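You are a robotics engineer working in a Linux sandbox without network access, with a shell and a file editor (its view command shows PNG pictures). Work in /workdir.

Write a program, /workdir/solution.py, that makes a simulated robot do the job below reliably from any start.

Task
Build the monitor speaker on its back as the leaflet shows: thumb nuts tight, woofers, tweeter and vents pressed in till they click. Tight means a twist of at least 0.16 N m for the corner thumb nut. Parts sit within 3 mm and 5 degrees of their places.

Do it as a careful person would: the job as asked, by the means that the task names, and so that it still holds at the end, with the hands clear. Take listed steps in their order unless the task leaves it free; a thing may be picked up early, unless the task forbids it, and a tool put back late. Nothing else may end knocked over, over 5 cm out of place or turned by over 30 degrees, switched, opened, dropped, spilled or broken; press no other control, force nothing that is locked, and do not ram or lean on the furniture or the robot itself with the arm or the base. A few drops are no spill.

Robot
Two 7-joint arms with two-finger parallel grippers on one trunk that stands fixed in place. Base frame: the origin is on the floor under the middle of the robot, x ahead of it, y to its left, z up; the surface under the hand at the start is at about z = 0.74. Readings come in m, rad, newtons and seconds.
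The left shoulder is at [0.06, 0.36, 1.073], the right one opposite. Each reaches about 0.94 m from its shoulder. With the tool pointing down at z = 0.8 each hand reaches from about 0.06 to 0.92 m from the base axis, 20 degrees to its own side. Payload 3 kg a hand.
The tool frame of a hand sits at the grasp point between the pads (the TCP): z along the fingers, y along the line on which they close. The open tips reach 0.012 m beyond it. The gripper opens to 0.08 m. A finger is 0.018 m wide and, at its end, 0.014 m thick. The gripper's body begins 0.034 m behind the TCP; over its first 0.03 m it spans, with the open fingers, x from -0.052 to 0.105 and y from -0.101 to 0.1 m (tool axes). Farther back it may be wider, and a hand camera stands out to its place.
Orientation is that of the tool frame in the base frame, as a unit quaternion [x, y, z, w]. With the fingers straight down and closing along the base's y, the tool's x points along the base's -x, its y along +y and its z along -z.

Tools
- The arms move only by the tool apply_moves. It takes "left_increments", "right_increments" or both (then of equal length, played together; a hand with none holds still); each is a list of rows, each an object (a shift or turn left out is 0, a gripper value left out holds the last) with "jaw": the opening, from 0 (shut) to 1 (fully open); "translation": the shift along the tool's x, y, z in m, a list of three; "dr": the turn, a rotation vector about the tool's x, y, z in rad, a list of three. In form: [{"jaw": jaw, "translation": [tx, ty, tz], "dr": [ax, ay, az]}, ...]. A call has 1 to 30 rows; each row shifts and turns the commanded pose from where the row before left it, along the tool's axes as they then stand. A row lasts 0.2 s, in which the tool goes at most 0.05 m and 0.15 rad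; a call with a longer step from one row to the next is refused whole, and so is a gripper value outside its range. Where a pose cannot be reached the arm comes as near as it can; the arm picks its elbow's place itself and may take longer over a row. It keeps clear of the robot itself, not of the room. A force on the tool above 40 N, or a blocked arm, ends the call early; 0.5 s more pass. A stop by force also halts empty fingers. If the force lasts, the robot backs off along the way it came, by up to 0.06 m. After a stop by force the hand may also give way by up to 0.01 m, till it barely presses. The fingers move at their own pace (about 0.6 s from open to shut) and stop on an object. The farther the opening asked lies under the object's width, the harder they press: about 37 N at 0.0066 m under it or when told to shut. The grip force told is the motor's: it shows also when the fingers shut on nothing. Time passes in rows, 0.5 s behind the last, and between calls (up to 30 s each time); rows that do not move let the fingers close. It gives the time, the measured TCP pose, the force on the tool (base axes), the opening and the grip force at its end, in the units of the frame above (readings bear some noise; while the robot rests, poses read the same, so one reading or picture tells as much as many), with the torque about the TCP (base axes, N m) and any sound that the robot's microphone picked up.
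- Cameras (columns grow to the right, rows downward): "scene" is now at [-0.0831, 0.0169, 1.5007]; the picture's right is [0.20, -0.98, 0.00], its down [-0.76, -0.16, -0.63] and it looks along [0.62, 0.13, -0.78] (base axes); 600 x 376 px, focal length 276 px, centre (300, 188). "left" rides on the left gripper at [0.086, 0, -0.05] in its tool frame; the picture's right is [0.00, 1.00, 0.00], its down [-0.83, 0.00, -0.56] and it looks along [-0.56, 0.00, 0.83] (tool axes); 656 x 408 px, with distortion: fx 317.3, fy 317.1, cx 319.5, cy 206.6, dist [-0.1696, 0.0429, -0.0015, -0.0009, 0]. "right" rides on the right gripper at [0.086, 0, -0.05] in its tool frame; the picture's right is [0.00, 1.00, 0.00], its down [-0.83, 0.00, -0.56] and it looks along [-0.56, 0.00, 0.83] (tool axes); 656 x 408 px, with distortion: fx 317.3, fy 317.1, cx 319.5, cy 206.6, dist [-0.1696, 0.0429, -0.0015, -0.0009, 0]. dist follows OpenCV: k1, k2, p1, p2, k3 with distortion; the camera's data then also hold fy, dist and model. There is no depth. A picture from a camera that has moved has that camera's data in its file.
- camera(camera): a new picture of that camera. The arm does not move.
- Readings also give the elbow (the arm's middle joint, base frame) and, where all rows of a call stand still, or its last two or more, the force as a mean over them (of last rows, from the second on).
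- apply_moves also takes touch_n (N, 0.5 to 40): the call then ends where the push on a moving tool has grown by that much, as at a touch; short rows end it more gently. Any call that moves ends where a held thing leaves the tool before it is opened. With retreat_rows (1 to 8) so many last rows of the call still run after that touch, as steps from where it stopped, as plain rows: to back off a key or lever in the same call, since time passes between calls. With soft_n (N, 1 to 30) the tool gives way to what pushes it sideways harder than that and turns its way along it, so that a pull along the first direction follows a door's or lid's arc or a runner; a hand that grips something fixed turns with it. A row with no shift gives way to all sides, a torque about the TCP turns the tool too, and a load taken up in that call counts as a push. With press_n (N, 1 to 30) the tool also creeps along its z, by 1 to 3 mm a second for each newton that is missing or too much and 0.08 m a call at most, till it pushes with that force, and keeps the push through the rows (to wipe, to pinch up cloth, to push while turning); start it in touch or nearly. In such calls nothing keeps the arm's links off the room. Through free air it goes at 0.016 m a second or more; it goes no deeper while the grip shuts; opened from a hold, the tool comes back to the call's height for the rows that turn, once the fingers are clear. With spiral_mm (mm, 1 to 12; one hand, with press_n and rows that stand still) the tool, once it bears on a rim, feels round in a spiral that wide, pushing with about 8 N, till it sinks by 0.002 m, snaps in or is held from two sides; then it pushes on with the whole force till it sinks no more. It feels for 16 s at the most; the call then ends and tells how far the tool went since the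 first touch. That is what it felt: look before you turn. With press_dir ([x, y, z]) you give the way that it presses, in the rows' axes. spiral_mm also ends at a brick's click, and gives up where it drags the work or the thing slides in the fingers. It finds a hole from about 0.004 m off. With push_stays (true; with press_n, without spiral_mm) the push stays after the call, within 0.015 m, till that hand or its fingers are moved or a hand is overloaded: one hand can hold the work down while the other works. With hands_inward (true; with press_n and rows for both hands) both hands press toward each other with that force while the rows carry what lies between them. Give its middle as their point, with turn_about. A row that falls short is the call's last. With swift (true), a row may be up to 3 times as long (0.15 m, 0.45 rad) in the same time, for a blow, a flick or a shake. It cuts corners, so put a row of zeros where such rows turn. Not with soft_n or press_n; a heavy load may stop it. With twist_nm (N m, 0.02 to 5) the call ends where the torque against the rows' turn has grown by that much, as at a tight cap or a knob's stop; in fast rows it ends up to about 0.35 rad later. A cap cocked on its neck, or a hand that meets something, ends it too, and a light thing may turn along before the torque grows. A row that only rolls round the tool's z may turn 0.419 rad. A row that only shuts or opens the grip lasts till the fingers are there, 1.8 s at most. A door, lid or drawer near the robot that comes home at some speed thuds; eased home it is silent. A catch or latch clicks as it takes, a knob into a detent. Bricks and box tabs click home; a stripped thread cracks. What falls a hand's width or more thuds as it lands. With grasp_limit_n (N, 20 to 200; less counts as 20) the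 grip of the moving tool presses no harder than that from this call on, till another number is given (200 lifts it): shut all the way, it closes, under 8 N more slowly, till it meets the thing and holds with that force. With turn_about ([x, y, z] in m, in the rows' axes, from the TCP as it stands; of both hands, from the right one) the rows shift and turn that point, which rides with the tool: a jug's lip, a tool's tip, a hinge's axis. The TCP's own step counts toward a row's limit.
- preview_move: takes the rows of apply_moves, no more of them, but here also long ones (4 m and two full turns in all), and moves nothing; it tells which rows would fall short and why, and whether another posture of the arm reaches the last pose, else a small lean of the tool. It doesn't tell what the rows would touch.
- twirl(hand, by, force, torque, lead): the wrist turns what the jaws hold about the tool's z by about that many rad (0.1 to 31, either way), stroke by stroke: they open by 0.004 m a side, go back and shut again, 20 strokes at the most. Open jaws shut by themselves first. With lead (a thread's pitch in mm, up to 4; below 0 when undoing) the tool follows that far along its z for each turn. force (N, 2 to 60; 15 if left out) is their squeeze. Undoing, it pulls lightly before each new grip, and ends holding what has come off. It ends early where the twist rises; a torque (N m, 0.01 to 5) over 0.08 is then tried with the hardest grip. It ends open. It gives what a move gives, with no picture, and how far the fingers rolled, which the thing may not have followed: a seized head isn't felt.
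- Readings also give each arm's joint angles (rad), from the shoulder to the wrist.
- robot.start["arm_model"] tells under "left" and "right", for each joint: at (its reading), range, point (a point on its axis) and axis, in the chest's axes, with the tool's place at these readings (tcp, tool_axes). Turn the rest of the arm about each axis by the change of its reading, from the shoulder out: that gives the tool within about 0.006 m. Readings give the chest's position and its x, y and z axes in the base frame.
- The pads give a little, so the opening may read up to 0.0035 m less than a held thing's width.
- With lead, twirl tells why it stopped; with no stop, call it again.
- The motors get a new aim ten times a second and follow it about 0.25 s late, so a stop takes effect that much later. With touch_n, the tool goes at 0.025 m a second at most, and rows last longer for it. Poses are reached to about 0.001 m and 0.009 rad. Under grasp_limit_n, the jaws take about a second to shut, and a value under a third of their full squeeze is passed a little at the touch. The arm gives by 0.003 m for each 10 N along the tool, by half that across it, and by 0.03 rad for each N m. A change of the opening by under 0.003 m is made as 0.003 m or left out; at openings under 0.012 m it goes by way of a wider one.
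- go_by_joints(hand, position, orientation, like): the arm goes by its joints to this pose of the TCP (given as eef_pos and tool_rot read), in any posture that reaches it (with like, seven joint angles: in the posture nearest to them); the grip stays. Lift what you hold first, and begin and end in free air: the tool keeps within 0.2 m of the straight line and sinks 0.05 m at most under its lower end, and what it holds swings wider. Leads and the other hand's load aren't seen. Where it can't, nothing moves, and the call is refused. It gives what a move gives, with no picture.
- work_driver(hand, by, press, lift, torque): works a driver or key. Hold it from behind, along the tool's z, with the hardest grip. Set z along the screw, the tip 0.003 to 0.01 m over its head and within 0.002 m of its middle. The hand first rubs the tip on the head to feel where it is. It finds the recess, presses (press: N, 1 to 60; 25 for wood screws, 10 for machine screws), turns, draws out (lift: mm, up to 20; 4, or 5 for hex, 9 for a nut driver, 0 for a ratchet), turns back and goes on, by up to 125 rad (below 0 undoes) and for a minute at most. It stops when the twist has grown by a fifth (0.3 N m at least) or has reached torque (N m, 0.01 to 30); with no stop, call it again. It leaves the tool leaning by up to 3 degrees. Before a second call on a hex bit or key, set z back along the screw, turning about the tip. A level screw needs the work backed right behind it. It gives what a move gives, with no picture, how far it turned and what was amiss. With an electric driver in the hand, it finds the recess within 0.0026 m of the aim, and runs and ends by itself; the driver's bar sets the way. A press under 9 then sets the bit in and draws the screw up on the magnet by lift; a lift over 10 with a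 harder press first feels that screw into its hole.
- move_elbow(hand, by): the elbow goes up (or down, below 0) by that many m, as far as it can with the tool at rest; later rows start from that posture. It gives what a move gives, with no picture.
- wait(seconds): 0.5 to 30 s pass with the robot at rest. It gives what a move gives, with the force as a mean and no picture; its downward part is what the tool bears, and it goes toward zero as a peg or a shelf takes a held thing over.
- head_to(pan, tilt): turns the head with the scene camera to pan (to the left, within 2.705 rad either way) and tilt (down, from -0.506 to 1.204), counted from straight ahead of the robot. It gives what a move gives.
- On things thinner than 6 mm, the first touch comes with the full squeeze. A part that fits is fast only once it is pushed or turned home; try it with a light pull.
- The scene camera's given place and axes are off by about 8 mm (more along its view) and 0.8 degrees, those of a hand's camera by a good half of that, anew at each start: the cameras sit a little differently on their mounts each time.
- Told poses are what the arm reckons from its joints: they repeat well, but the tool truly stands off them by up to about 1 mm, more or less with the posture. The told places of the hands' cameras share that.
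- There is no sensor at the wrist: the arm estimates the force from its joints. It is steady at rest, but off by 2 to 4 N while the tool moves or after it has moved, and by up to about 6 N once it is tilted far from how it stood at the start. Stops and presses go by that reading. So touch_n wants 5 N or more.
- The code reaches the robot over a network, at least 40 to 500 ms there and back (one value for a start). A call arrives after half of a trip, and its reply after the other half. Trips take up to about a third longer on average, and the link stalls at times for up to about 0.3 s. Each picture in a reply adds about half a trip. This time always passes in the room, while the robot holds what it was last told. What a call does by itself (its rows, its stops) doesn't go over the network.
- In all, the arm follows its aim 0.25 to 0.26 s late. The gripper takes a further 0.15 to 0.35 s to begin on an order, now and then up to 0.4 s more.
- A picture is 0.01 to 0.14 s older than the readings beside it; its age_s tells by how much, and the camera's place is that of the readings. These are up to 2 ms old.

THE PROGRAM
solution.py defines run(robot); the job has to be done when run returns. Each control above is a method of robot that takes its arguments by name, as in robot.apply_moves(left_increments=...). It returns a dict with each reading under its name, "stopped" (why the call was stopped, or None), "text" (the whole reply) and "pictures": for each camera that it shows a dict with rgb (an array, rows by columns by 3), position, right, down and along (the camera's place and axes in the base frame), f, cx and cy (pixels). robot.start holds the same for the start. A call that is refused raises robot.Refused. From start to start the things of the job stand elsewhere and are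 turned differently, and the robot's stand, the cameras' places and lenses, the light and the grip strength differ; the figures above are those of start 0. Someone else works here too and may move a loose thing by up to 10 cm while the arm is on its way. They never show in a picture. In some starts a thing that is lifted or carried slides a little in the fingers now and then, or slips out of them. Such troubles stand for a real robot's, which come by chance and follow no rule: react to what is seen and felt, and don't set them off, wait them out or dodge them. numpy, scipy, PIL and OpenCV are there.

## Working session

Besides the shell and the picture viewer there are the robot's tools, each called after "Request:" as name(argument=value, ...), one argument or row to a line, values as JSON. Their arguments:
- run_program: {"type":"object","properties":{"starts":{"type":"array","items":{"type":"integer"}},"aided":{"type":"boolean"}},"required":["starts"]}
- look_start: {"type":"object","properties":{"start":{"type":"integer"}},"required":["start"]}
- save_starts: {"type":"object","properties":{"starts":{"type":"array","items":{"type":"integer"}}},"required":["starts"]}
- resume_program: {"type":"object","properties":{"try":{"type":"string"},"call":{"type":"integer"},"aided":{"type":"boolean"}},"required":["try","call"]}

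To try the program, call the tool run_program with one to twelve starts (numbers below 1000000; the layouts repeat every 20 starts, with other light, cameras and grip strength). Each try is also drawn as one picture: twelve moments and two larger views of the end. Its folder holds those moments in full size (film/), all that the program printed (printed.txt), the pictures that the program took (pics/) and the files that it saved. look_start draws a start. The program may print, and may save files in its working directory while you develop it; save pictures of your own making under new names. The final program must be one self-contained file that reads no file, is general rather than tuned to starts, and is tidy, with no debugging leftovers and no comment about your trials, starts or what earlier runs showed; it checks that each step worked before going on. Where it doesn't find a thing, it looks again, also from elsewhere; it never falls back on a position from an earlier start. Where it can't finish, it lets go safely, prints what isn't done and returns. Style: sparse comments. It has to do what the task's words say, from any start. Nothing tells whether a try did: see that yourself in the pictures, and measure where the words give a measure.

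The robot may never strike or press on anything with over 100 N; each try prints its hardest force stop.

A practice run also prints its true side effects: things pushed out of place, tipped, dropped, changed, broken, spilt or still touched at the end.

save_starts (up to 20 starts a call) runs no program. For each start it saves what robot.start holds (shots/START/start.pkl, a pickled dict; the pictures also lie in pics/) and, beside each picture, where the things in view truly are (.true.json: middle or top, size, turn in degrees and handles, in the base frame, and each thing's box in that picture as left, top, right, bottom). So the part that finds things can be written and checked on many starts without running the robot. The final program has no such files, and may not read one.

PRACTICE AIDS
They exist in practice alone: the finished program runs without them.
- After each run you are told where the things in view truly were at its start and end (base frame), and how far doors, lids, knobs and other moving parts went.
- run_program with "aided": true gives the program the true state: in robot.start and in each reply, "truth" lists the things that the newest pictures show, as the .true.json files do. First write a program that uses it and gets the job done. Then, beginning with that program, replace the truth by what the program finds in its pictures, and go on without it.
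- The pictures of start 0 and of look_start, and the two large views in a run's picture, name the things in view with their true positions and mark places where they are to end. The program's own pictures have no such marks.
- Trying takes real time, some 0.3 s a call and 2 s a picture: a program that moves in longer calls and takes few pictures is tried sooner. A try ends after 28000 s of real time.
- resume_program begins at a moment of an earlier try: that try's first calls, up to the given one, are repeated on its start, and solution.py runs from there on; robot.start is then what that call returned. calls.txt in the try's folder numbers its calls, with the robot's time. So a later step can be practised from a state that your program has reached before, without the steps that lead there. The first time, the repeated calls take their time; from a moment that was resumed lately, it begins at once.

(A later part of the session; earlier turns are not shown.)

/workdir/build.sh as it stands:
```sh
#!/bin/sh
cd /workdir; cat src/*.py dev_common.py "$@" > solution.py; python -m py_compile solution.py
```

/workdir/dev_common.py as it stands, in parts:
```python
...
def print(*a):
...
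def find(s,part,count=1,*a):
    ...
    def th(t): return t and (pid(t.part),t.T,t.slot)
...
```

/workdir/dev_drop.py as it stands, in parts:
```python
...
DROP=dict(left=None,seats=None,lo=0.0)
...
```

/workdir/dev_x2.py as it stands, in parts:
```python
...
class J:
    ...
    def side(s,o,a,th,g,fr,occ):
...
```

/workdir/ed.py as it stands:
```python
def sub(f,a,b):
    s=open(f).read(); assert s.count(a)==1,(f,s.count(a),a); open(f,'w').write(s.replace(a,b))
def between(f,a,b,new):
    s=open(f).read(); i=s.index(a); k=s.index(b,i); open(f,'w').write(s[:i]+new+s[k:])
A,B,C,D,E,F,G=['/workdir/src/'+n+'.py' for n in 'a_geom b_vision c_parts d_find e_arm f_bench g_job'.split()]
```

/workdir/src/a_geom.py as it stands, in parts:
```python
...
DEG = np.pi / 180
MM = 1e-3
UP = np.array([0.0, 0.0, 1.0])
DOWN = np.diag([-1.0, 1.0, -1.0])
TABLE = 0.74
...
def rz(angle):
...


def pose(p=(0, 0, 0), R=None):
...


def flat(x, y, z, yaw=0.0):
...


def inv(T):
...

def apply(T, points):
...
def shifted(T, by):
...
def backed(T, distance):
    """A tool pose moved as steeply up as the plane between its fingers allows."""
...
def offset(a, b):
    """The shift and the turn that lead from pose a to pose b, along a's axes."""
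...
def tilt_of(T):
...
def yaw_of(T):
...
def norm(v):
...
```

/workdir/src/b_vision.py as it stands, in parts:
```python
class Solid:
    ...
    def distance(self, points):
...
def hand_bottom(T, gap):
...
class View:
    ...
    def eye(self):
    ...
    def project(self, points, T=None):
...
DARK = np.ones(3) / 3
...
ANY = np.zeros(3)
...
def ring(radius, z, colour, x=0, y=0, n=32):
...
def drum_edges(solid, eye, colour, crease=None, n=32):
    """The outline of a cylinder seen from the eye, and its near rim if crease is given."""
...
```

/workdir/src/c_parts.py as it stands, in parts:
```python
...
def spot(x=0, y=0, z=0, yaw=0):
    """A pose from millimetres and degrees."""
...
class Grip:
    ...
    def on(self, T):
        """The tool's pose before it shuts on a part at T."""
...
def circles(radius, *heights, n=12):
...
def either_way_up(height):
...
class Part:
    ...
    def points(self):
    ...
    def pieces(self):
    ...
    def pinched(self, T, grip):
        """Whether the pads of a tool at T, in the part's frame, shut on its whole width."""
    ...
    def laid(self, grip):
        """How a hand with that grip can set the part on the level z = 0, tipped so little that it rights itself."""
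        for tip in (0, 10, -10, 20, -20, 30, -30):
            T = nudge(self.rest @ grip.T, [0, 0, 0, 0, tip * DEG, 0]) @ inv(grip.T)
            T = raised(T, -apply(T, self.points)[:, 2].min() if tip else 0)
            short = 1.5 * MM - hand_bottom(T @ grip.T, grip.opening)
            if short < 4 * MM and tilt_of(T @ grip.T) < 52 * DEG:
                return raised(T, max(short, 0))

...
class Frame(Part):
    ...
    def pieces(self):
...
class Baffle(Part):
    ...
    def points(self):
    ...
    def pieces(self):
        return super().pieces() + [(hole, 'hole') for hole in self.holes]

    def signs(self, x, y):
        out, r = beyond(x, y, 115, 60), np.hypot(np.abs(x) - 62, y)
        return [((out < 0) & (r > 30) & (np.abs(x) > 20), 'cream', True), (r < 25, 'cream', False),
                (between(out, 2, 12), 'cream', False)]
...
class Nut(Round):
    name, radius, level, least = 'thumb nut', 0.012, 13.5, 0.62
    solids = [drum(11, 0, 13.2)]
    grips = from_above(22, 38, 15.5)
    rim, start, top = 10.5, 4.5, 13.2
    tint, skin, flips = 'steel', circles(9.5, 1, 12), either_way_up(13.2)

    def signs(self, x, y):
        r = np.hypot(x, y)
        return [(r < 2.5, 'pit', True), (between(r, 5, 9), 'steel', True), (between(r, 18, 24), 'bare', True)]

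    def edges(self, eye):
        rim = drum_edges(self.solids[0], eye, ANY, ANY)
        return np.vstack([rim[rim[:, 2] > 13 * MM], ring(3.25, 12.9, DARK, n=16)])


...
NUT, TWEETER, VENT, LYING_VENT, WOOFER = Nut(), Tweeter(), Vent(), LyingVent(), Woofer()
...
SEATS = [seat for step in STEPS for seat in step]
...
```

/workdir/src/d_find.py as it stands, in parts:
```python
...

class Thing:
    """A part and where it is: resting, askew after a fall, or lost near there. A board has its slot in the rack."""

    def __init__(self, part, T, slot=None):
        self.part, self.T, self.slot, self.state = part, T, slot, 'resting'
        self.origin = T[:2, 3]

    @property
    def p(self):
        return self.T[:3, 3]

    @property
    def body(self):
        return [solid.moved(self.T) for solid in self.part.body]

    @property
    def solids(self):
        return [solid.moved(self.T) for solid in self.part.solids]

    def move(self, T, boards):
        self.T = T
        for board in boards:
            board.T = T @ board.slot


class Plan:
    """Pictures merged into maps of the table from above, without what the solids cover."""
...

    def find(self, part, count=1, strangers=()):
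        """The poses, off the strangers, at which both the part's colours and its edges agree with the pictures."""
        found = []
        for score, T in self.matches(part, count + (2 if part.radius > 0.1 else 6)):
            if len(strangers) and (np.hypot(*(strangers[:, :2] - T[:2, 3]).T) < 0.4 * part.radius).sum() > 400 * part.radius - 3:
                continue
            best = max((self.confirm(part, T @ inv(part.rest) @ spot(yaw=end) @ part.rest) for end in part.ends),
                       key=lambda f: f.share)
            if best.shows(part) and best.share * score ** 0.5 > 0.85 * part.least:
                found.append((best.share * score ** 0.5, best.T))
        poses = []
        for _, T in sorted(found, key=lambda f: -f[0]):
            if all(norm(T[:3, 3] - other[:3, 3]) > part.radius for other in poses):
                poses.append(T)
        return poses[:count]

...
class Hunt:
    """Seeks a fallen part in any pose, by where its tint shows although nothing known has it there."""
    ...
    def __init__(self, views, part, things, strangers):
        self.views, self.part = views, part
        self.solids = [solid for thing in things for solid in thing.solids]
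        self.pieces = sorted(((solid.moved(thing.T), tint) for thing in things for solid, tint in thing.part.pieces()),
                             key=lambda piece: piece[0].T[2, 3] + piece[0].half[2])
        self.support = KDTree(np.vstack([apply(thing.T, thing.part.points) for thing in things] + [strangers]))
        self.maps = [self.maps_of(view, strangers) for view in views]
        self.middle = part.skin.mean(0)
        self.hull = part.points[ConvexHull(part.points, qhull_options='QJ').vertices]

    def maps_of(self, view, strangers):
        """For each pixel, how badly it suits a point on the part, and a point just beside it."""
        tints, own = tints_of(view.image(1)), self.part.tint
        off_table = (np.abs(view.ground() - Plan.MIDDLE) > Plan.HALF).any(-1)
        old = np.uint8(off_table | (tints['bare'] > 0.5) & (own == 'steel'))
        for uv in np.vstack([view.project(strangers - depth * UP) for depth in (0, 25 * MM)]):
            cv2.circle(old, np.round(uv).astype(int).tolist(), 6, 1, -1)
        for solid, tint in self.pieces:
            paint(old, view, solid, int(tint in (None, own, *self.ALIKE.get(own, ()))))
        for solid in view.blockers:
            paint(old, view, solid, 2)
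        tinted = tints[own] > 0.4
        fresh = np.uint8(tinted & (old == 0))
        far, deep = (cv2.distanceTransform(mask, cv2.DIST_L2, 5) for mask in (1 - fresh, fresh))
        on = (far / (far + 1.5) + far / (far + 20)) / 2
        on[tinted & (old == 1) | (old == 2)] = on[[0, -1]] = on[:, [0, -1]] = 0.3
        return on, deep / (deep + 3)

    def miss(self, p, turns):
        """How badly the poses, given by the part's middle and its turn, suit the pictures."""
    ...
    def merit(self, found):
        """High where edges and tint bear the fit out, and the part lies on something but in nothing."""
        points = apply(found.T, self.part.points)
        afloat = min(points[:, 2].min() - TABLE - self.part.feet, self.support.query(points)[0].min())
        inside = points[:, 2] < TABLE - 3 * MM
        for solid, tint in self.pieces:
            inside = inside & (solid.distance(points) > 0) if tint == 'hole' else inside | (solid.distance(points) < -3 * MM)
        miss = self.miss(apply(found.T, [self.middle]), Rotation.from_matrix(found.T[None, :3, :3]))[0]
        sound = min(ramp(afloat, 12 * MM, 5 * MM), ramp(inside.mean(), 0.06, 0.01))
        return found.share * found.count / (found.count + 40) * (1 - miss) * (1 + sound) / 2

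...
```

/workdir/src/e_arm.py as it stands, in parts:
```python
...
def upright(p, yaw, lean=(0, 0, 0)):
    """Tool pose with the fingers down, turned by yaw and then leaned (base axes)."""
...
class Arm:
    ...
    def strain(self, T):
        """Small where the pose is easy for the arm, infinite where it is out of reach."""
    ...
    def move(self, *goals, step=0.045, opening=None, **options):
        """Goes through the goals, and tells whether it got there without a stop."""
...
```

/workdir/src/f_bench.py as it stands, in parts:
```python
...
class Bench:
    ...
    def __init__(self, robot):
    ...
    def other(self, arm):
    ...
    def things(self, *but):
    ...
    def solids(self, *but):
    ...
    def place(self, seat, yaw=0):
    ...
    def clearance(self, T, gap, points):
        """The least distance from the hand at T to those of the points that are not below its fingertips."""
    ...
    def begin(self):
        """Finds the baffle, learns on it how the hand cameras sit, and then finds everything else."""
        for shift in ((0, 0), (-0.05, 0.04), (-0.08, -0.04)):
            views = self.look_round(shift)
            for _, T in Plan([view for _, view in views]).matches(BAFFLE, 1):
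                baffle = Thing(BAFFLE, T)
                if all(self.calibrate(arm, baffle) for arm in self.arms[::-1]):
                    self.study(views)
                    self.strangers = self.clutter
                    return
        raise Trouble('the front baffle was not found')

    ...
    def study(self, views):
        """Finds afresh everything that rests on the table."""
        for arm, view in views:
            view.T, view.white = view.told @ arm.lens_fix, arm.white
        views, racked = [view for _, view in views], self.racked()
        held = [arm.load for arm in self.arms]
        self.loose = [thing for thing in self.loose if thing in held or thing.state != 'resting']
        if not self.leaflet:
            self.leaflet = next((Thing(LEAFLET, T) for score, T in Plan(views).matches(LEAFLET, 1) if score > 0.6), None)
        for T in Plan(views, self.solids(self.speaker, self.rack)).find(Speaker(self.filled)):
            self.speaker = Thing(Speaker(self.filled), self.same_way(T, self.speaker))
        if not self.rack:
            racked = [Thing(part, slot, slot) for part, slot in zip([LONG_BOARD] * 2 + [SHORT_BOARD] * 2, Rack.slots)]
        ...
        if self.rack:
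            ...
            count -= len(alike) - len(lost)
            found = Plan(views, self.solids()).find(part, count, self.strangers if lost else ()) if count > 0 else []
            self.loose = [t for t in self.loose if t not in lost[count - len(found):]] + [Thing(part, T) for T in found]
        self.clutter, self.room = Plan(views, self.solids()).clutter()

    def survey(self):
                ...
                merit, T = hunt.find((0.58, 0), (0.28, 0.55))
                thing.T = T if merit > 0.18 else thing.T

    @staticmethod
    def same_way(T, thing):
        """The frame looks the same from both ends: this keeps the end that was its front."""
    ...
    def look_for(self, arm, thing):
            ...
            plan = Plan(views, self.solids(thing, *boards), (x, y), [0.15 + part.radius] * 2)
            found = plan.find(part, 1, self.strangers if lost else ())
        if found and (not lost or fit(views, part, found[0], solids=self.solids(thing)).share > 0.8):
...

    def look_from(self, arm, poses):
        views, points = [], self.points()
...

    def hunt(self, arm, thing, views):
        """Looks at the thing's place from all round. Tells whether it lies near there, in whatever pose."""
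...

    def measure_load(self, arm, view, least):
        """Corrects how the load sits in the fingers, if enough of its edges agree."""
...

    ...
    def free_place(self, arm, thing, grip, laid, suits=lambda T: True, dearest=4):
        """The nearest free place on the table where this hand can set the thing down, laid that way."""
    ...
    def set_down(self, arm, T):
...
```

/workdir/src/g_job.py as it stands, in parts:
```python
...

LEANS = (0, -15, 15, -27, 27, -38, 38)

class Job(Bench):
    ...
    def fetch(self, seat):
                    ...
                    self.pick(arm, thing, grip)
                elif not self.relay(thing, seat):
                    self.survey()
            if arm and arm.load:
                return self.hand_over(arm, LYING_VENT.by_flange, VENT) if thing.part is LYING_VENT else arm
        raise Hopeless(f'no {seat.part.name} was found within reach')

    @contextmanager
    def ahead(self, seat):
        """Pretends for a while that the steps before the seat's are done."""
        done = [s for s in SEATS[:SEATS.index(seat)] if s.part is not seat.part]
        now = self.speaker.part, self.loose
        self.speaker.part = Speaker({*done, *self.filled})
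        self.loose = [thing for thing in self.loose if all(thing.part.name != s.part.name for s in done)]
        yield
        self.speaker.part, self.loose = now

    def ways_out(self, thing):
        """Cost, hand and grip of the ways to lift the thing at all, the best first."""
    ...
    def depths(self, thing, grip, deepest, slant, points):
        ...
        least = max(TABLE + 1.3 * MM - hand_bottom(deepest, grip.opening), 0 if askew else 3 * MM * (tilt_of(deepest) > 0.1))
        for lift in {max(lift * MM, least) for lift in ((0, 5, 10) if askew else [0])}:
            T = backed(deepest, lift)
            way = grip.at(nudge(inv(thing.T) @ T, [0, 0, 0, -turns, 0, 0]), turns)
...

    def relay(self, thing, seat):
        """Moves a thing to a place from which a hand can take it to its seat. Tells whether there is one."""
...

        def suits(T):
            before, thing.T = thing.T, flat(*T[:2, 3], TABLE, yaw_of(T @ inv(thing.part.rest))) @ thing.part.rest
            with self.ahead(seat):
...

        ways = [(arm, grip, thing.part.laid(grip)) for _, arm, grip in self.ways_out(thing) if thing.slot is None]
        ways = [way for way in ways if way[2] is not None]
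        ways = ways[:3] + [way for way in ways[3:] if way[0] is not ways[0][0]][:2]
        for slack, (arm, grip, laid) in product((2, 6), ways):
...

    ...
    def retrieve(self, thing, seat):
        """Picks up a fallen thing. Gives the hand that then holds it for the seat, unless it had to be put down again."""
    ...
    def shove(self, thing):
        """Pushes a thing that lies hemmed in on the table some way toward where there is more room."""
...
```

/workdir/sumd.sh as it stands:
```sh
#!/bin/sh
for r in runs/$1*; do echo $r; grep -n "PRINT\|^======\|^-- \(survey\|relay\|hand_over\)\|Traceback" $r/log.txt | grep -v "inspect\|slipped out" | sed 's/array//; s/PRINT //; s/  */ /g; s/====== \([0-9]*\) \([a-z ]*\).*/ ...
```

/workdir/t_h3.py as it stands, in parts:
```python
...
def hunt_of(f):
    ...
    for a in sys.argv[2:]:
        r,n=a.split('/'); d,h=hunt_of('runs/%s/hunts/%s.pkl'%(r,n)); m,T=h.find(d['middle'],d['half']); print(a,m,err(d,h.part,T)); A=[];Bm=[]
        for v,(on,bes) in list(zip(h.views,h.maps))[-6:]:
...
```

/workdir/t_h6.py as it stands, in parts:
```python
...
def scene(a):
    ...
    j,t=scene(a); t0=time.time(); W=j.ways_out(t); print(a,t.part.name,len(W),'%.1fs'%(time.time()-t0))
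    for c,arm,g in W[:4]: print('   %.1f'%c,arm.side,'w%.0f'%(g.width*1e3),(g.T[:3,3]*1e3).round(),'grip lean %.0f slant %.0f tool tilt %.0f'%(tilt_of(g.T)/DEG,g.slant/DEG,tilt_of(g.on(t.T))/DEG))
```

View /workdir/v/a.png

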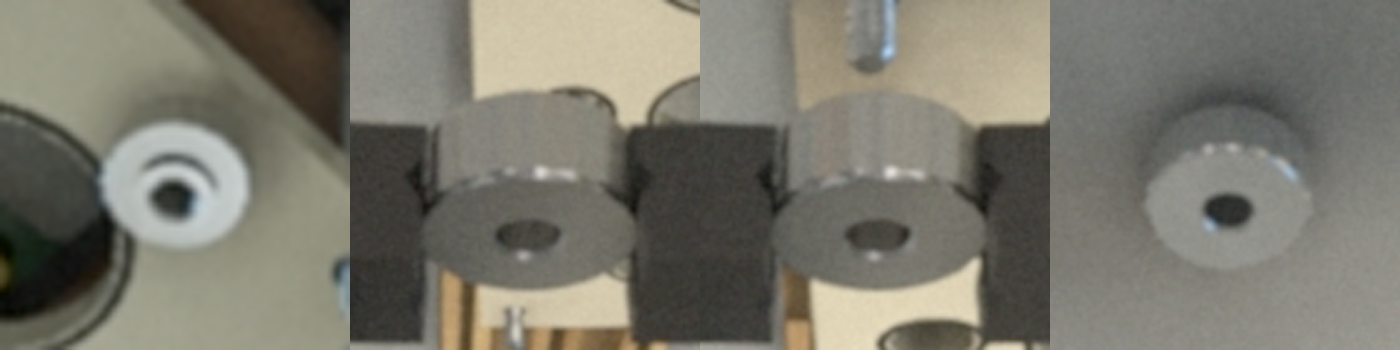

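```bash
cd /workdir && python - <<'E'
from t_h6 import *
j,t=scene('038_start123/290'); print((t.T[:3,:3]).round(2))
for g in t.part.grips:
    T=t.T@g.T; print([round(a.strain(T),1) for a in j.arms],[round(j.clearance(backed(T,l*MM),g.opening,P)*1e3,1) for P in (j.points(t),apply(t.T,t.part.points)) for l in (0,5)],round(hand_bottom(T,g.opening),3),t.part.pinched(g.T,g),T[2,2].round(2))
E
sed -n '/^def plumb/,/^def offset/p' src/a_geom.py
```

```text
[[-0.46 -0.59 -0.66]
 [ 0.87 -0.44 -0.22]
 [-0.16 -0.68  0.71]]
[np.float64(0.2), np.float64(0.7)] [np.float64(27.3), np.float64(30.2), np.float64(7.2), np.float64(5.5)] 0.783 False -0.71
[np.float64(0.6), np.float64(0.1)] [np.float64(27.3), np.float64(30.2), np.float64(7.2), np.float64(5.5)] 0.754 False -0.71
[np.float64(0.2), np.float64(0.7)] [np.float64(2.0), np.float64(1.8), np.float64(7.2), np.float64(5.5)] 0.791 False -0.71
[np.float64(0.6), np.float64(0.1)] [np.float64(2.0), np.float64(1.8), np.float64(7.2), np.float64(5.5)] 0.762 False -0.71
def plumb(T):
    """A tool pose turned about its closing line until the fingers point most nearly down."""
    return nudge(T, [0, 0, 0, 0, np.arctan2(-T[2, 0], -T[2, 2]), 0])


def offset(a, b):
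```

```bash
cd /workdir && python - <<'E'
from ed import *
sub(C,'''        return super().pieces() + [(hole, 'hole') for hole in self.holes]
''','''        return super().pieces() + [(hole, 'hole') for hole in self.holes]

    def pinched(self, T, grip):
        return T[2, 3] < 6 * MM and tilt_of(T) < 5 * DEG
''')
sub(C,"    tint, skin, flips = 'steel', circles(9.5, 1, 12), either_way_up(13.2)\n","    tint, skin = 'steel', circles(9.5, 3, 12)\n")
sub(C,'''        rim = drum_edges(self.solids[0], eye, ANY, ANY)
        return np.vstack([rim[rim[:, 2] > 13 * MM], ring(3.25, 12.9, DARK, n=16)])
''','''        if eye[2] > 7 * MM:
            return np.vstack([ring(11, self.top, ANY), ring(3.25, 12.9, DARK, n=16)])
        return np.vstack([ring(11, 2, ANY), ring(5.8, 0, ANY, n=16), ring(3.1, 0, DARK, n=16)])
''')
sub(C,'''        """How a hand with that grip can set the part on the level z = 0, tipped so little that it rights itself."""
        for tip in (0, 10, -10, 20, -20, 30, -30):
''','''        """How a hand with that grip can set the part on the level z = 0: so that it rights itself, or on its side."""
        for tip in (0, 10, -10, 20, -20, 30, -30, 80, -80, 90, -90, 100, -100):
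''')
sub(G,'''        ways = [way for way in ways if way[2] is not None]
''','''        ways = [way for way in ways if way[2] is not None and lean(way[2]) < max(lean(thing.T) - 40 * DEG, 45 * DEG)]
        ways.sort(key=lambda way: lean(way[2]) > 45 * DEG)
''')
sub(G,'''        def suits(T):
''','''        def lean(T):
            return np.arccos(np.clip((T @ inv(thing.part.rest))[2, 2], -1, 1))

        def suits(T):
''')
sub(D,'''class Thing:''','''def among(strangers, T, part):
    """Whether a part at T would lie where there have been other things from the start."""
    return (np.hypot(*(strangers[:, :2] - T[:2, 3]).T) < 0.4 * part.radius).sum() > 400 * part.radius - 3


class Thing:''')
sub(D,'''    def find(self, part, count=1, strangers=()):''','''    def find(self, part, count=1, strangers=np.zeros((0, 3))):''')
between(D,'''            if len(strangers) and (np.hypot''','''            best = max((self.confirm''','''            if among(strangers, T, part):
                continue
''')
sub(D,"        self.views, self.part = views, part\n","        self.views, self.part, self.strangers = views, part, strangers\n")
sub(D,"self.maps = [self.maps_of(view, strangers) for view in views]","self.maps = [self.maps_of(view) for view in views]")
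sub(D,"def maps_of(self, view, strangers):","def maps_of(self, view):")
sub(D,"view.project(strangers - depth * UP)","view.project(self.strangers - depth * UP)")
between(D,'''        points = apply(found.T, self.part.points)
        afloat''','''        miss = self.miss(apply''','''        points = apply(found.T, [self.middle, *self.part.points])
        afloat = min(points[:, 2].min() - TABLE - self.part.feet, self.support.query(points)[0].min())
        inside = points[:, 2] < TABLE - 3 * MM
        for solid, tint in self.pieces:
            depth = -solid.distance(points)
            inside = inside & (depth < 0) if tint == 'hole' else inside | (depth > 3 * MM)
        if inside[0] or self.part.radius < 0.04 and among(self.strangers, pose(points[0]), self.part):
            return 0
''')
between(F,'''            found = Plan(views, self.solids()).find(part, count''','''        self.clutter, self.room = Plan''','''            found = Plan(views, self.solids()).find(part, count, self.strangers[:None if lost else 0]) if count > 0 else []
            self.loose = [thing for thing in self.loose if thing not in lost[count - len(found):]]
            for T in found:
                known = not lost or any(norm(T[:3, 3] - p) < 0.01 for p in places)
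                self.loose.append(Thing(part, T, state='resting' if known else 'lost'))
''')
sub(F,'''        held = [arm.load for arm in self.arms]
''','''        held, places = [arm.load for arm in self.arms], [thing.p for thing in self.things()]
''')
sub(D,'''    def __init__(self, part, T, slot=None):
        self.part, self.T, self.slot, self.state = part, T, slot, 'resting'
''','''    def __init__(self, part, T, slot=None, state='resting'):
        self.part, self.T, self.slot, self.state = part, T, slot, state
''')
sub(F,'''        self.study(views)
        for thing in self.loose:
            if thing.state == 'lost':
''','''        lost = [thing for thing in self.loose if thing.state == 'lost']
        self.study(views)
        for thing in lost:
            if thing in self.loose:
''')
between(F,'''            found = plan.find(part, 1, self.strangers if lost''','''    def look_from(self''','''            found = plan.find(part, 1, self.strangers[:None if lost else 0])
        if found and not lost:
            thing.move(self.same_way(found[0], thing) if thing is self.speaker else found[0], boards)
        elif not (thing in self.loose and self.hunt(arm, thing, views, found)):
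            self.survey()

''')
between(F,'''    def hunt(self, arm, thing, views):''','''    def measure_load(self''','''    def hunt(self, arm, thing, views, likely):
        """Looks at the thing's place from all round. Tells whether it lies near there, in whatever pose."""
        part, middle = thing.part, np.clip(thing.p[:2], [0.38, -0.55], [0.68, 0.55])
        yaws = np.arctan2(*(middle - arm.shoulder)[::-1]) + arm.sign * np.array([45, -25, -95, -165]) * DEG
        views = views + self.look_from(arm, [upright([*middle, 1.0] - rz(yaw) @ [0.06, 0, 0], yaw) for yaw in yaws])
        if len(views) < 2:
            return False
        likely = likely + [thing.T] + [self.place(seat) for seat in SEATS if seat.part is part and seat not in self.filled]
        if thing.slot is not None:
            likely += [self.rack.T @ thing.slot @ spot(x) for x in range(-60, 61, 6)]
        merit, T = Hunt(views, part, self.things(thing), self.strangers).find(thing.p[:2], (0.16, 0.16), likely)
        # A weak fit counts only if the look before gave the same.
        again, thing.glimpse = norm(T[:3, 3] - thing.glimpse) < 4 * MM, T[:3, 3]
        if merit < (0.22 if again else 0.42):
            return False
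        thing.T, thing.state = T, 'askew'
        level = flat(*T[:2, 3], TABLE, yaw_of(T @ inv(part.rest))) @ part.rest
        if part is LYING_VENT:
            thing.part = VENT if T[2, 2] > 0.7 else part
        elif thing.slot is None and norm(offset(level, T) * [1, 1, 1, 0.03, 0.03, 0]) < 3 * MM:
            thing.T, thing.state = level, 'resting'
        return True

''')
sub(D,"        self.origin = T[:2, 3]\n","        self.origin, self.glimpse = T[:2, 3], np.zeros(3)\n")
sub(F,'''                thing.T = T if merit > 0.18 else thing.T
''','''                thing.T = T if merit > 0.18 and thing.doubts % 2 else thing.T
''') if False else None
E
grep -n "def tilt_of" -A3 src/a_geom.py; sed -n '/def survey/,/same_way(T, thing)/p' src/f_bench.py; ./build.sh; OMP_NUM_THREADS=1 python t_h5.py 038_start128/{413,446,475,665} 038_start127/{465,481,926,1181} 038_start120/346
```

```text
82:def tilt_of(T):
83-    return np.arccos(np.clip(abs(T[2, 2]), 0, 1))
84-
85-
    def survey(self):
        views = self.look_round(np.random.uniform([-0.07, -0.05], [0, 0.05]))
        lost = [thing for thing in self.loose if thing.state == 'lost']
        self.study(views)
        for thing in lost:
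            if thing in self.loose:
                hunt = Hunt([view for _, view in views], thing.part, self.things(), self.strangers)
                merit, T = hunt.find((0.58, 0), (0.28, 0.55))
                thing.T = T if merit > 0.18 else thing.T

    @staticmethod
    def same_way(T, thing):
038_128/413 nut v5 0.43 e2,3 4s | 038_128/446 nut v5 0.45 e2,5 3s | 038_128/475 nut v5 0.25 e5,89 BAD 3s | 038_128/665 nut v6 0.26 e423,78 BAD 4s
038_127/465 nut v8 0.24 e225,70 BAD 8s | 038_127/481 nut v6 0.10 e214,148 BAD 4s | 038_127/926 tweet v6 0.40 e2,2 4s | 038_127/1181 vent v6 0.26 e1,0 5s
038_120/346 nut v6 0.63 e1,2 3s
```

```bash
cd /workdir && python - <<'E'
from ed import *
between(F,'''    def hunt(self, arm, thing, views, likely):''','''        thing.T, thing.state = T, 'askew'
''','''    def hunt(self, arm, thing, views, likely, glimpse=None):
        """Looks at the thing's place from all round. Tells whether it lies near there, in whatever pose."""
        part, (place, half) = thing.part, (thing.p, 0.16) if glimpse is None else (glimpse, 0.07)
        middle = np.clip(place[:2], [0.38, -0.55], [0.68, 0.55])
        yaws = np.arctan2(*(middle - arm.shoulder)[::-1]) + arm.sign * np.array([45, -25, -95, -165]) * DEG
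        views = views + self.look_from(arm, [upright([*middle, 1.0] - rz(yaw) @ [0.06, 0, 0], yaw) for yaw in yaws])
        if len(views) < 2:
            return False
        likely = likely + [self.place(seat) for seat in SEATS if seat.part is part and seat not in self.filled]
        if thing.slot is not None:
            likely += [self.rack.T @ thing.slot @ spot(x) for x in range(-60, 61, 6)]
        merit, T = Hunt(views, part, self.things(thing), self.strangers).find(place[:2], (half, half), likely)
        # Tints tell little on the speaker and the rack, so a weak fit counts there if a second look repeats it.
        weak = merit > 0.22 and any(norm(other.p[:2] - T[:2, 3]) < 0.14 for other in (self.speaker, self.rack) if other)
        if merit < 0.42 and not (weak and glimpse is not None and norm(T[:3, 3] - glimpse) < 4 * MM):
            return weak and glimpse is None and self.hunt(arm, thing, views[:2], [], T[:3, 3])
''')
sub(F,"self.hunt(arm, thing, views, found)","self.hunt(arm, thing, views, found + [thing.T])")
sub(D,"        self.origin, self.glimpse = T[:2, 3], np.zeros(3)\n","        self.origin = T[:2, 3]\n")
E
cat > t_h9.py <<'E'
from t_h6 import *
for a in sys.argv[1:]:
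    j,t=scene(a); d,h=hunt_of('runs/%s/hunts/%s.pkl'%tuple(a.split('/'))); np.random.seed(1); t.T=h.find(d['middle'],d['half'])[1]
    seat=[s for s in SEATS if s.part.name==t.part.name and s not in j.filled][0]
    def pick(arm,th,g): print('  pick',arm.side,round(g.width*1e3),(g.T[:3,3]*1e3).round(),'tool tilt %.0f'%(tilt_of(g.on(th.T))/DEG)); arm.grip=g; return True
    def sd(arm,T): print('  down',(T[:3,3]*1e3).round(),'lean %.0f'%(np.arccos(T[2,2])/DEG),'tool tilt %.0f'%(tilt_of(T@arm.grip.T)/DEG),'low %.1f'%(1e3*(apply(T,t.part.points)[:,2].min()-TABLE))); t.T=T; t.again=True
    j.pick,j.set_down,j.shove=pick,sd,lambda t:print('  shove'); j.hand_over=lambda arm,g,p: (print('  ho'),j.other(arm))[1]
    print(a,t.part.name,'lean %.0f'%(np.arccos(t.T[2,2])/DEG))
    for k in range(3):
        t.again=False; t0=time.time(); t.state='askew'; j.retrieve(t,seat); print('  %.0fs'%(time.time()-t0))
        if not t.again: break
E
./build.sh; python t_h9.py 038_start128/446 038_start120/608 038_start123/290 038_start127/1181 038_start120/957
```

```text
038_start128/446 thumb nut lean 176
  shove
  2s
038_start120/608 tweeter lean 178
  shove
  1s
038_start123/290 front baffle lean 44
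  pick right 26 [-25.   0.   3.] tool tilt 44
  0s
038_start127/1181 bass vent lean 57
  pick right 16 [-9.  0. 11.] tool tilt 26
  1s
038_start120/957 woofer lean 96
  pick right 58 [ 0.  0. 38.] tool tilt 28
  down [627. -80. 746.] lean 20 tool tilt 49 low 0.0
  2s
  pick right 58 [-0.  0. 38.] tool tilt 5
  2s
```

```bash
cd /workdir && python - <<'E'
from t_h6 import *
for a in ('038_start128/446','038_start120/608'):
    j,t=scene(a); d,h=hunt_of('runs/%s/hunts/%s.pkl'%tuple(a.split('/'))); np.random.seed(1); t.T=h.find(d['middle'],d['half'])[1]
    for T in (t.T,flat(0.45,-0.2,TABLE+t.part.top*MM)@pose(R=DOWN)):
        t.T=T; W=j.ways_out(t); seen={}
        for c,arm,g in W:
            L=t.part.laid(g); k=(round(tilt_of(g.on(t.T))/DEG/10)*10,None if L is None else round(np.arccos(L[2,2])/DEG)); seen.setdefault(k,(round(c,1),(g.T[:3,3]*1e3).round().tolist()))
        print(a,len(W),seen)
E
```

```text
038_start128/446 0 {}
038_start128/446 208 {(0, None): (np.float64(6.3), [0.0, 0.0, -0.0]), (20, None): (np.float64(7.3), [0.0, 0.0, -2.0]), (10, None): (np.float64(7.3), [0.0, 0.0, -2.0]), (30, None): (np.float64(8.1), [0.0, 0.0, -5.0]), (40, None): (np.float64(8.8), [0.0, 0.0, -3.0])}
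038_start120/608 22 {(0, None): (np.float64(2.9), [-0.0, -0.0, 12.0]), (20, None): (np.float64(3.3), [-0.0, -0.0, 10.0]), (30, None): (np.float64(4.1), [-0.0, -0.0, 6.0])}
038_start120/608 201 {(0, None): (np.float64(2.3), [0.0, 0.0, 10.0]), (20, None): (np.float64(3.3), [0.0, 0.0, 8.0]), (10, None): (np.float64(3.3), [0.0, 0.0, 8.0]), (30, None): (np.float64(4.1), [0.0, 0.0, 4.0]), (40, None): (np.float64(4.8), [0.0, 0.0, 7.0])}
```

```bash
cd /workdir && python - <<'E'
from ed import *
sub(C,"for tip in (0, 10, -10, 20, -20, 30, -30, 80, -80, 90, -90, 100, -100):","for tip in (0, 10, -10, 20, -20, 30, -30, 90, -90, 103, -103):")
sub(C,"            if short < 4 * MM and","            if short < (4 if abs(tip) < 90 else 16) * MM and")
sub(G,"LEANS = (0, -15, 15, -27, 27, -38, 38)","LEANS = (0, -15, 15, -26, 26, -36, 36, -46, 46)")
E
./build.sh; python t_h9.py 038_start120/608 038_start120/694 038_start128/446; python - <<'E'
from t_h6 import *
j,t=scene('038_start128/446'); print(t.p)
for a in j.arms: print([round(a.strain(upright(t.p,y*DEG)),1) for y in range(0,360,45)])
t.T=flat(0.661,0.147,0.833+0.0132)@pose(R=DOWN)
print(len(j.ways_out(t)))
for y in (0,90): print(j.clearance(upright([0.661,0.147,0.8465],y*DEG),0.038,j.points(t)),j.clearance(upright([0.661,0.147,0.8485],y*DEG),0.038,j.points(t)))
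t.T=flat(0.45,-0.2,TABLE+0.0132)@pose(R=DOWN); seen={}
for c,arm,g in j.ways_out(t):
    L=t.part.laid(g); k=(round(tilt_of(g.on(t.T))/DEG),None if L is None else round(np.arccos(L[2,2])/DEG)); seen.setdefault(k,(round(c,1),(g.T[:3,3]*1e3).round().tolist()))
print(seen)
E
```

```text
038_start120/608 tweeter lean 178
  pick left 36 [-0. -0.  8.] tool tilt 26
  down [493. 300. 762.] lean 103 tool tilt 52 low 0.0
  1s
  shove
  2s
038_start120/694 tweeter lean 178
  shove
  1s
038_start128/446 thumb nut lean 176
  shove
  3s
[0.66 0.15 0.83]
[np.float64(0.2), np.float64(0.5), inf, inf, np.float64(0.6), np.float64(0.2), np.float64(0.0), np.float64(0.0)]
[inf, inf, inf, inf, inf, inf, inf, inf]
0
0.0027213037811755283 0.0027213037811755283
0.020731449691363445 0.020731449691363445
{(0, None): (np.float64(6.3), [0.0, 0.0, -0.0]), (15, None): (np.float64(7.3), [0.0, 0.0, -2.0]), (26, 103): (np.float64(8.0), [0.0, 0.0, -4.0]), (26, None): (np.float64(8.0), [0.0, 0.0, -3.0]), (36, None): (np.float64(8.7), [0.0, 0.0, -3.0]), (46, 103): (np.float64(9.3), [0.0, 0.0, -3.0])}
```

```bash
cd /workdir && sed -n '/^def backed/,/^def plumb/p' src/a_geom.py; python - <<'E'
from ed import *
sub(G,'''        for lift in {max(lift * MM, least) for lift in ((0, 5, 10) if askew else [0])}:
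''','''        clear = apply(thing.T, thing.part.points)[:, 2].min() + 1.5 * MM - hand_bottom(deepest, grip.opening)
        for lift in {max(lift, least) for lift in ((0, 5 * MM, 10 * MM, clear) if askew else [0])}:
''')
sub(G,'''        if not self.relay(thing, seat):
            thing.state = 'lost'
            self.shove(thing)
''','''        if not self.relay(thing, seat):
            if not (ways and self.carry_clear(thing, *ways[0][1:])):
                self.shove(thing)
            thing.state = 'lost'

    def carry_clear(self, thing, arm, grip):
        """Takes a thing as it lies to an open place. Tells whether there is one."""
        walls = KDTree(self.points(thing)[:, :2])
        laid = shifted(thing.T, -np.array([*thing.p[:2], apply(thing.T, thing.part.points)[:, 2].min()]))
        T = self.free_place(arm, thing, grip, laid, lambda T: walls.query(T[:2, 3])[0] > thing.part.radius + 0.07, 8)
        if T is not None:
            self.pick(arm, thing, grip)
            self.set_down(arm, T)
        return T is not None
''')
E
./build.sh; python t_h9.py 038_start120/694 038_start128/446
cat > dev_r.py <<'E'
DROP.update(seats=[],lo=0.15,last=12)
RESUME=('038_start120',608)
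E
./build.sh dev_drop.py dev_r.py; cp -r src src_bak_038
```

```text
def backed(T, distance):
    """A tool pose moved as steeply up as the plane between its fingers allows."""
    return shifted(T, distance * unit(UP - T[2, 1] * T[:3, 1]))


def plumb(T):
038_start120/694 tweeter lean 178
  shove
  3s
038_start128/446 thumb nut lean 176
  pick left 22 [-1.  0. -3.] tool tilt 26
  down [680. 339. 754.] lean 103 tool tilt 47 low 0.8
  4s
  shove
  2s
```

Request:
resume_program(
  try="038_start120",
  call=608,
  aided=true,
)

```text
start 120: the program ran to its end; ended at 1757 s after 148 calls; force stops 0; side effects: none; picture: runs/039_start120/film.png
truly, at the start (base frame, m): speaker frame middle [0.597, 0.145, 0.792], turned -88.0 degrees; crossover board middle [0.411, -0.139, 0.75], turned -90.0 degrees; damping pad middle [0.418, 0.45, 0.755], turned -132.0 degrees; damping pad middle [0.455, 0.349, 0.755], turned -44.0 degrees; long side board middle [0.612, 0.385, 0.783], turned -90.0 degrees; long side board middle [0.657, 0.385, 0.783], turned -90.0 degrees; short side board middle [0.567, 0.443, 0.783], turned -90.0 degrees; short side board middle [0.567, 0.327, 0.783], turned -90.0 degrees; front baffle middle [0.457, 0.13, 0.758], turned -90.0 degrees; corner thumb nut middle [0.552, -0.276, 0.747], turned 38.0 degrees; corner thumb nut middle [0.451, -0.292, 0.747], turned 34.0 degrees; corner thumb nut middle [0.367, 0.045, 0.747], turned 25.0 degrees; corner thumb nut middle [0.43, -0.037, 0.747], turned -29.0 degrees; tweeter middle [0.738, 0.262, 0.752], turned 12.0 degrees; bass vent middle [0.6, -0.017, 0.751], turned -67.0 degrees; bass vent middle [0.622, -0.183, 0.751], turned 139.0 degrees
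truly, at the end (base frame, m): speaker frame middle [0.596, 0.144, 0.792], turned -88.0 degrees; crossover board middle [0.596, 0.144, 0.764], turned -88.0 degrees; damping pad middle [0.595, 0.205, 0.769], turned 92.0 degrees; long side board middle [0.644, 0.146, 0.789], turned -88.0 degrees; long side board middle [0.547, 0.143, 0.789], turned -88.0 degrees; short side board middle [0.599, 0.04, 0.789], turned 2.0 degrees; front baffle middle [0.595, 0.144, 0.828], turned -89.0 degrees; corner thumb nut middle [0.55, 0.039, 0.84], turned 34.0 degrees; corner thumb nut middle [0.648, 0.041, 0.84], turned 45.0 degrees; corner thumb nut middle [0.642, 0.249, 0.84], turned -104.0 degrees; corner thumb nut middle [0.544, 0.247, 0.84], turned -65.0 degrees; tweeter middle [0.595, 0.144, 0.829], turned -57.0 degrees; bass vent middle [0.6, -0.017, 0.751], turned -67.0 degrees; bass vent middle [0.622, -0.183, 0.751], turned 139.0 degrees; woofer middle [0.72, -0.052, 0.759], turned -163.0 degrees; woofer middle [0.775, -0.164, 0.759], turned 90.0 degrees
```

```bash
cd /workdir && wc -l src/*.py && cat build.sh && ./sumd.sh 039 | tail -40
```

```text
   100 src/a_geom.py
   411 src/b_vision.py
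   433 src/c_parts.py
   238 src/d_find.py
   246 src/e_arm.py
   297 src/f_bench.py
   565 src/g_job.py
  2290 total
#!/bin/sh
cd /workdir; cat src/*.py dev_common.py "$@" > solution.py; python -m py_compile solution.py
runs/039_start120
;@608 tweeter ;relay;#642 v6 0.79 [498. 296. 757.] tilt 75 (([-0., -0., 1.]), 75);relay;#662 v6 0.78 [466. 273. 756.] tilt 72 (([-1., 0., 0.]), 74);relay;tweeter: the fingers missed the tweeter;#691 v6 0.69 [367. 222. 757.] tilt 73 (([0., 0., 1.]), 75);relay;#725 v5 0.81 [396. 258. 752.] tilt 0 (([ 0., -0., -0.]), 0);stopped: end of test;NOT DONE;
```

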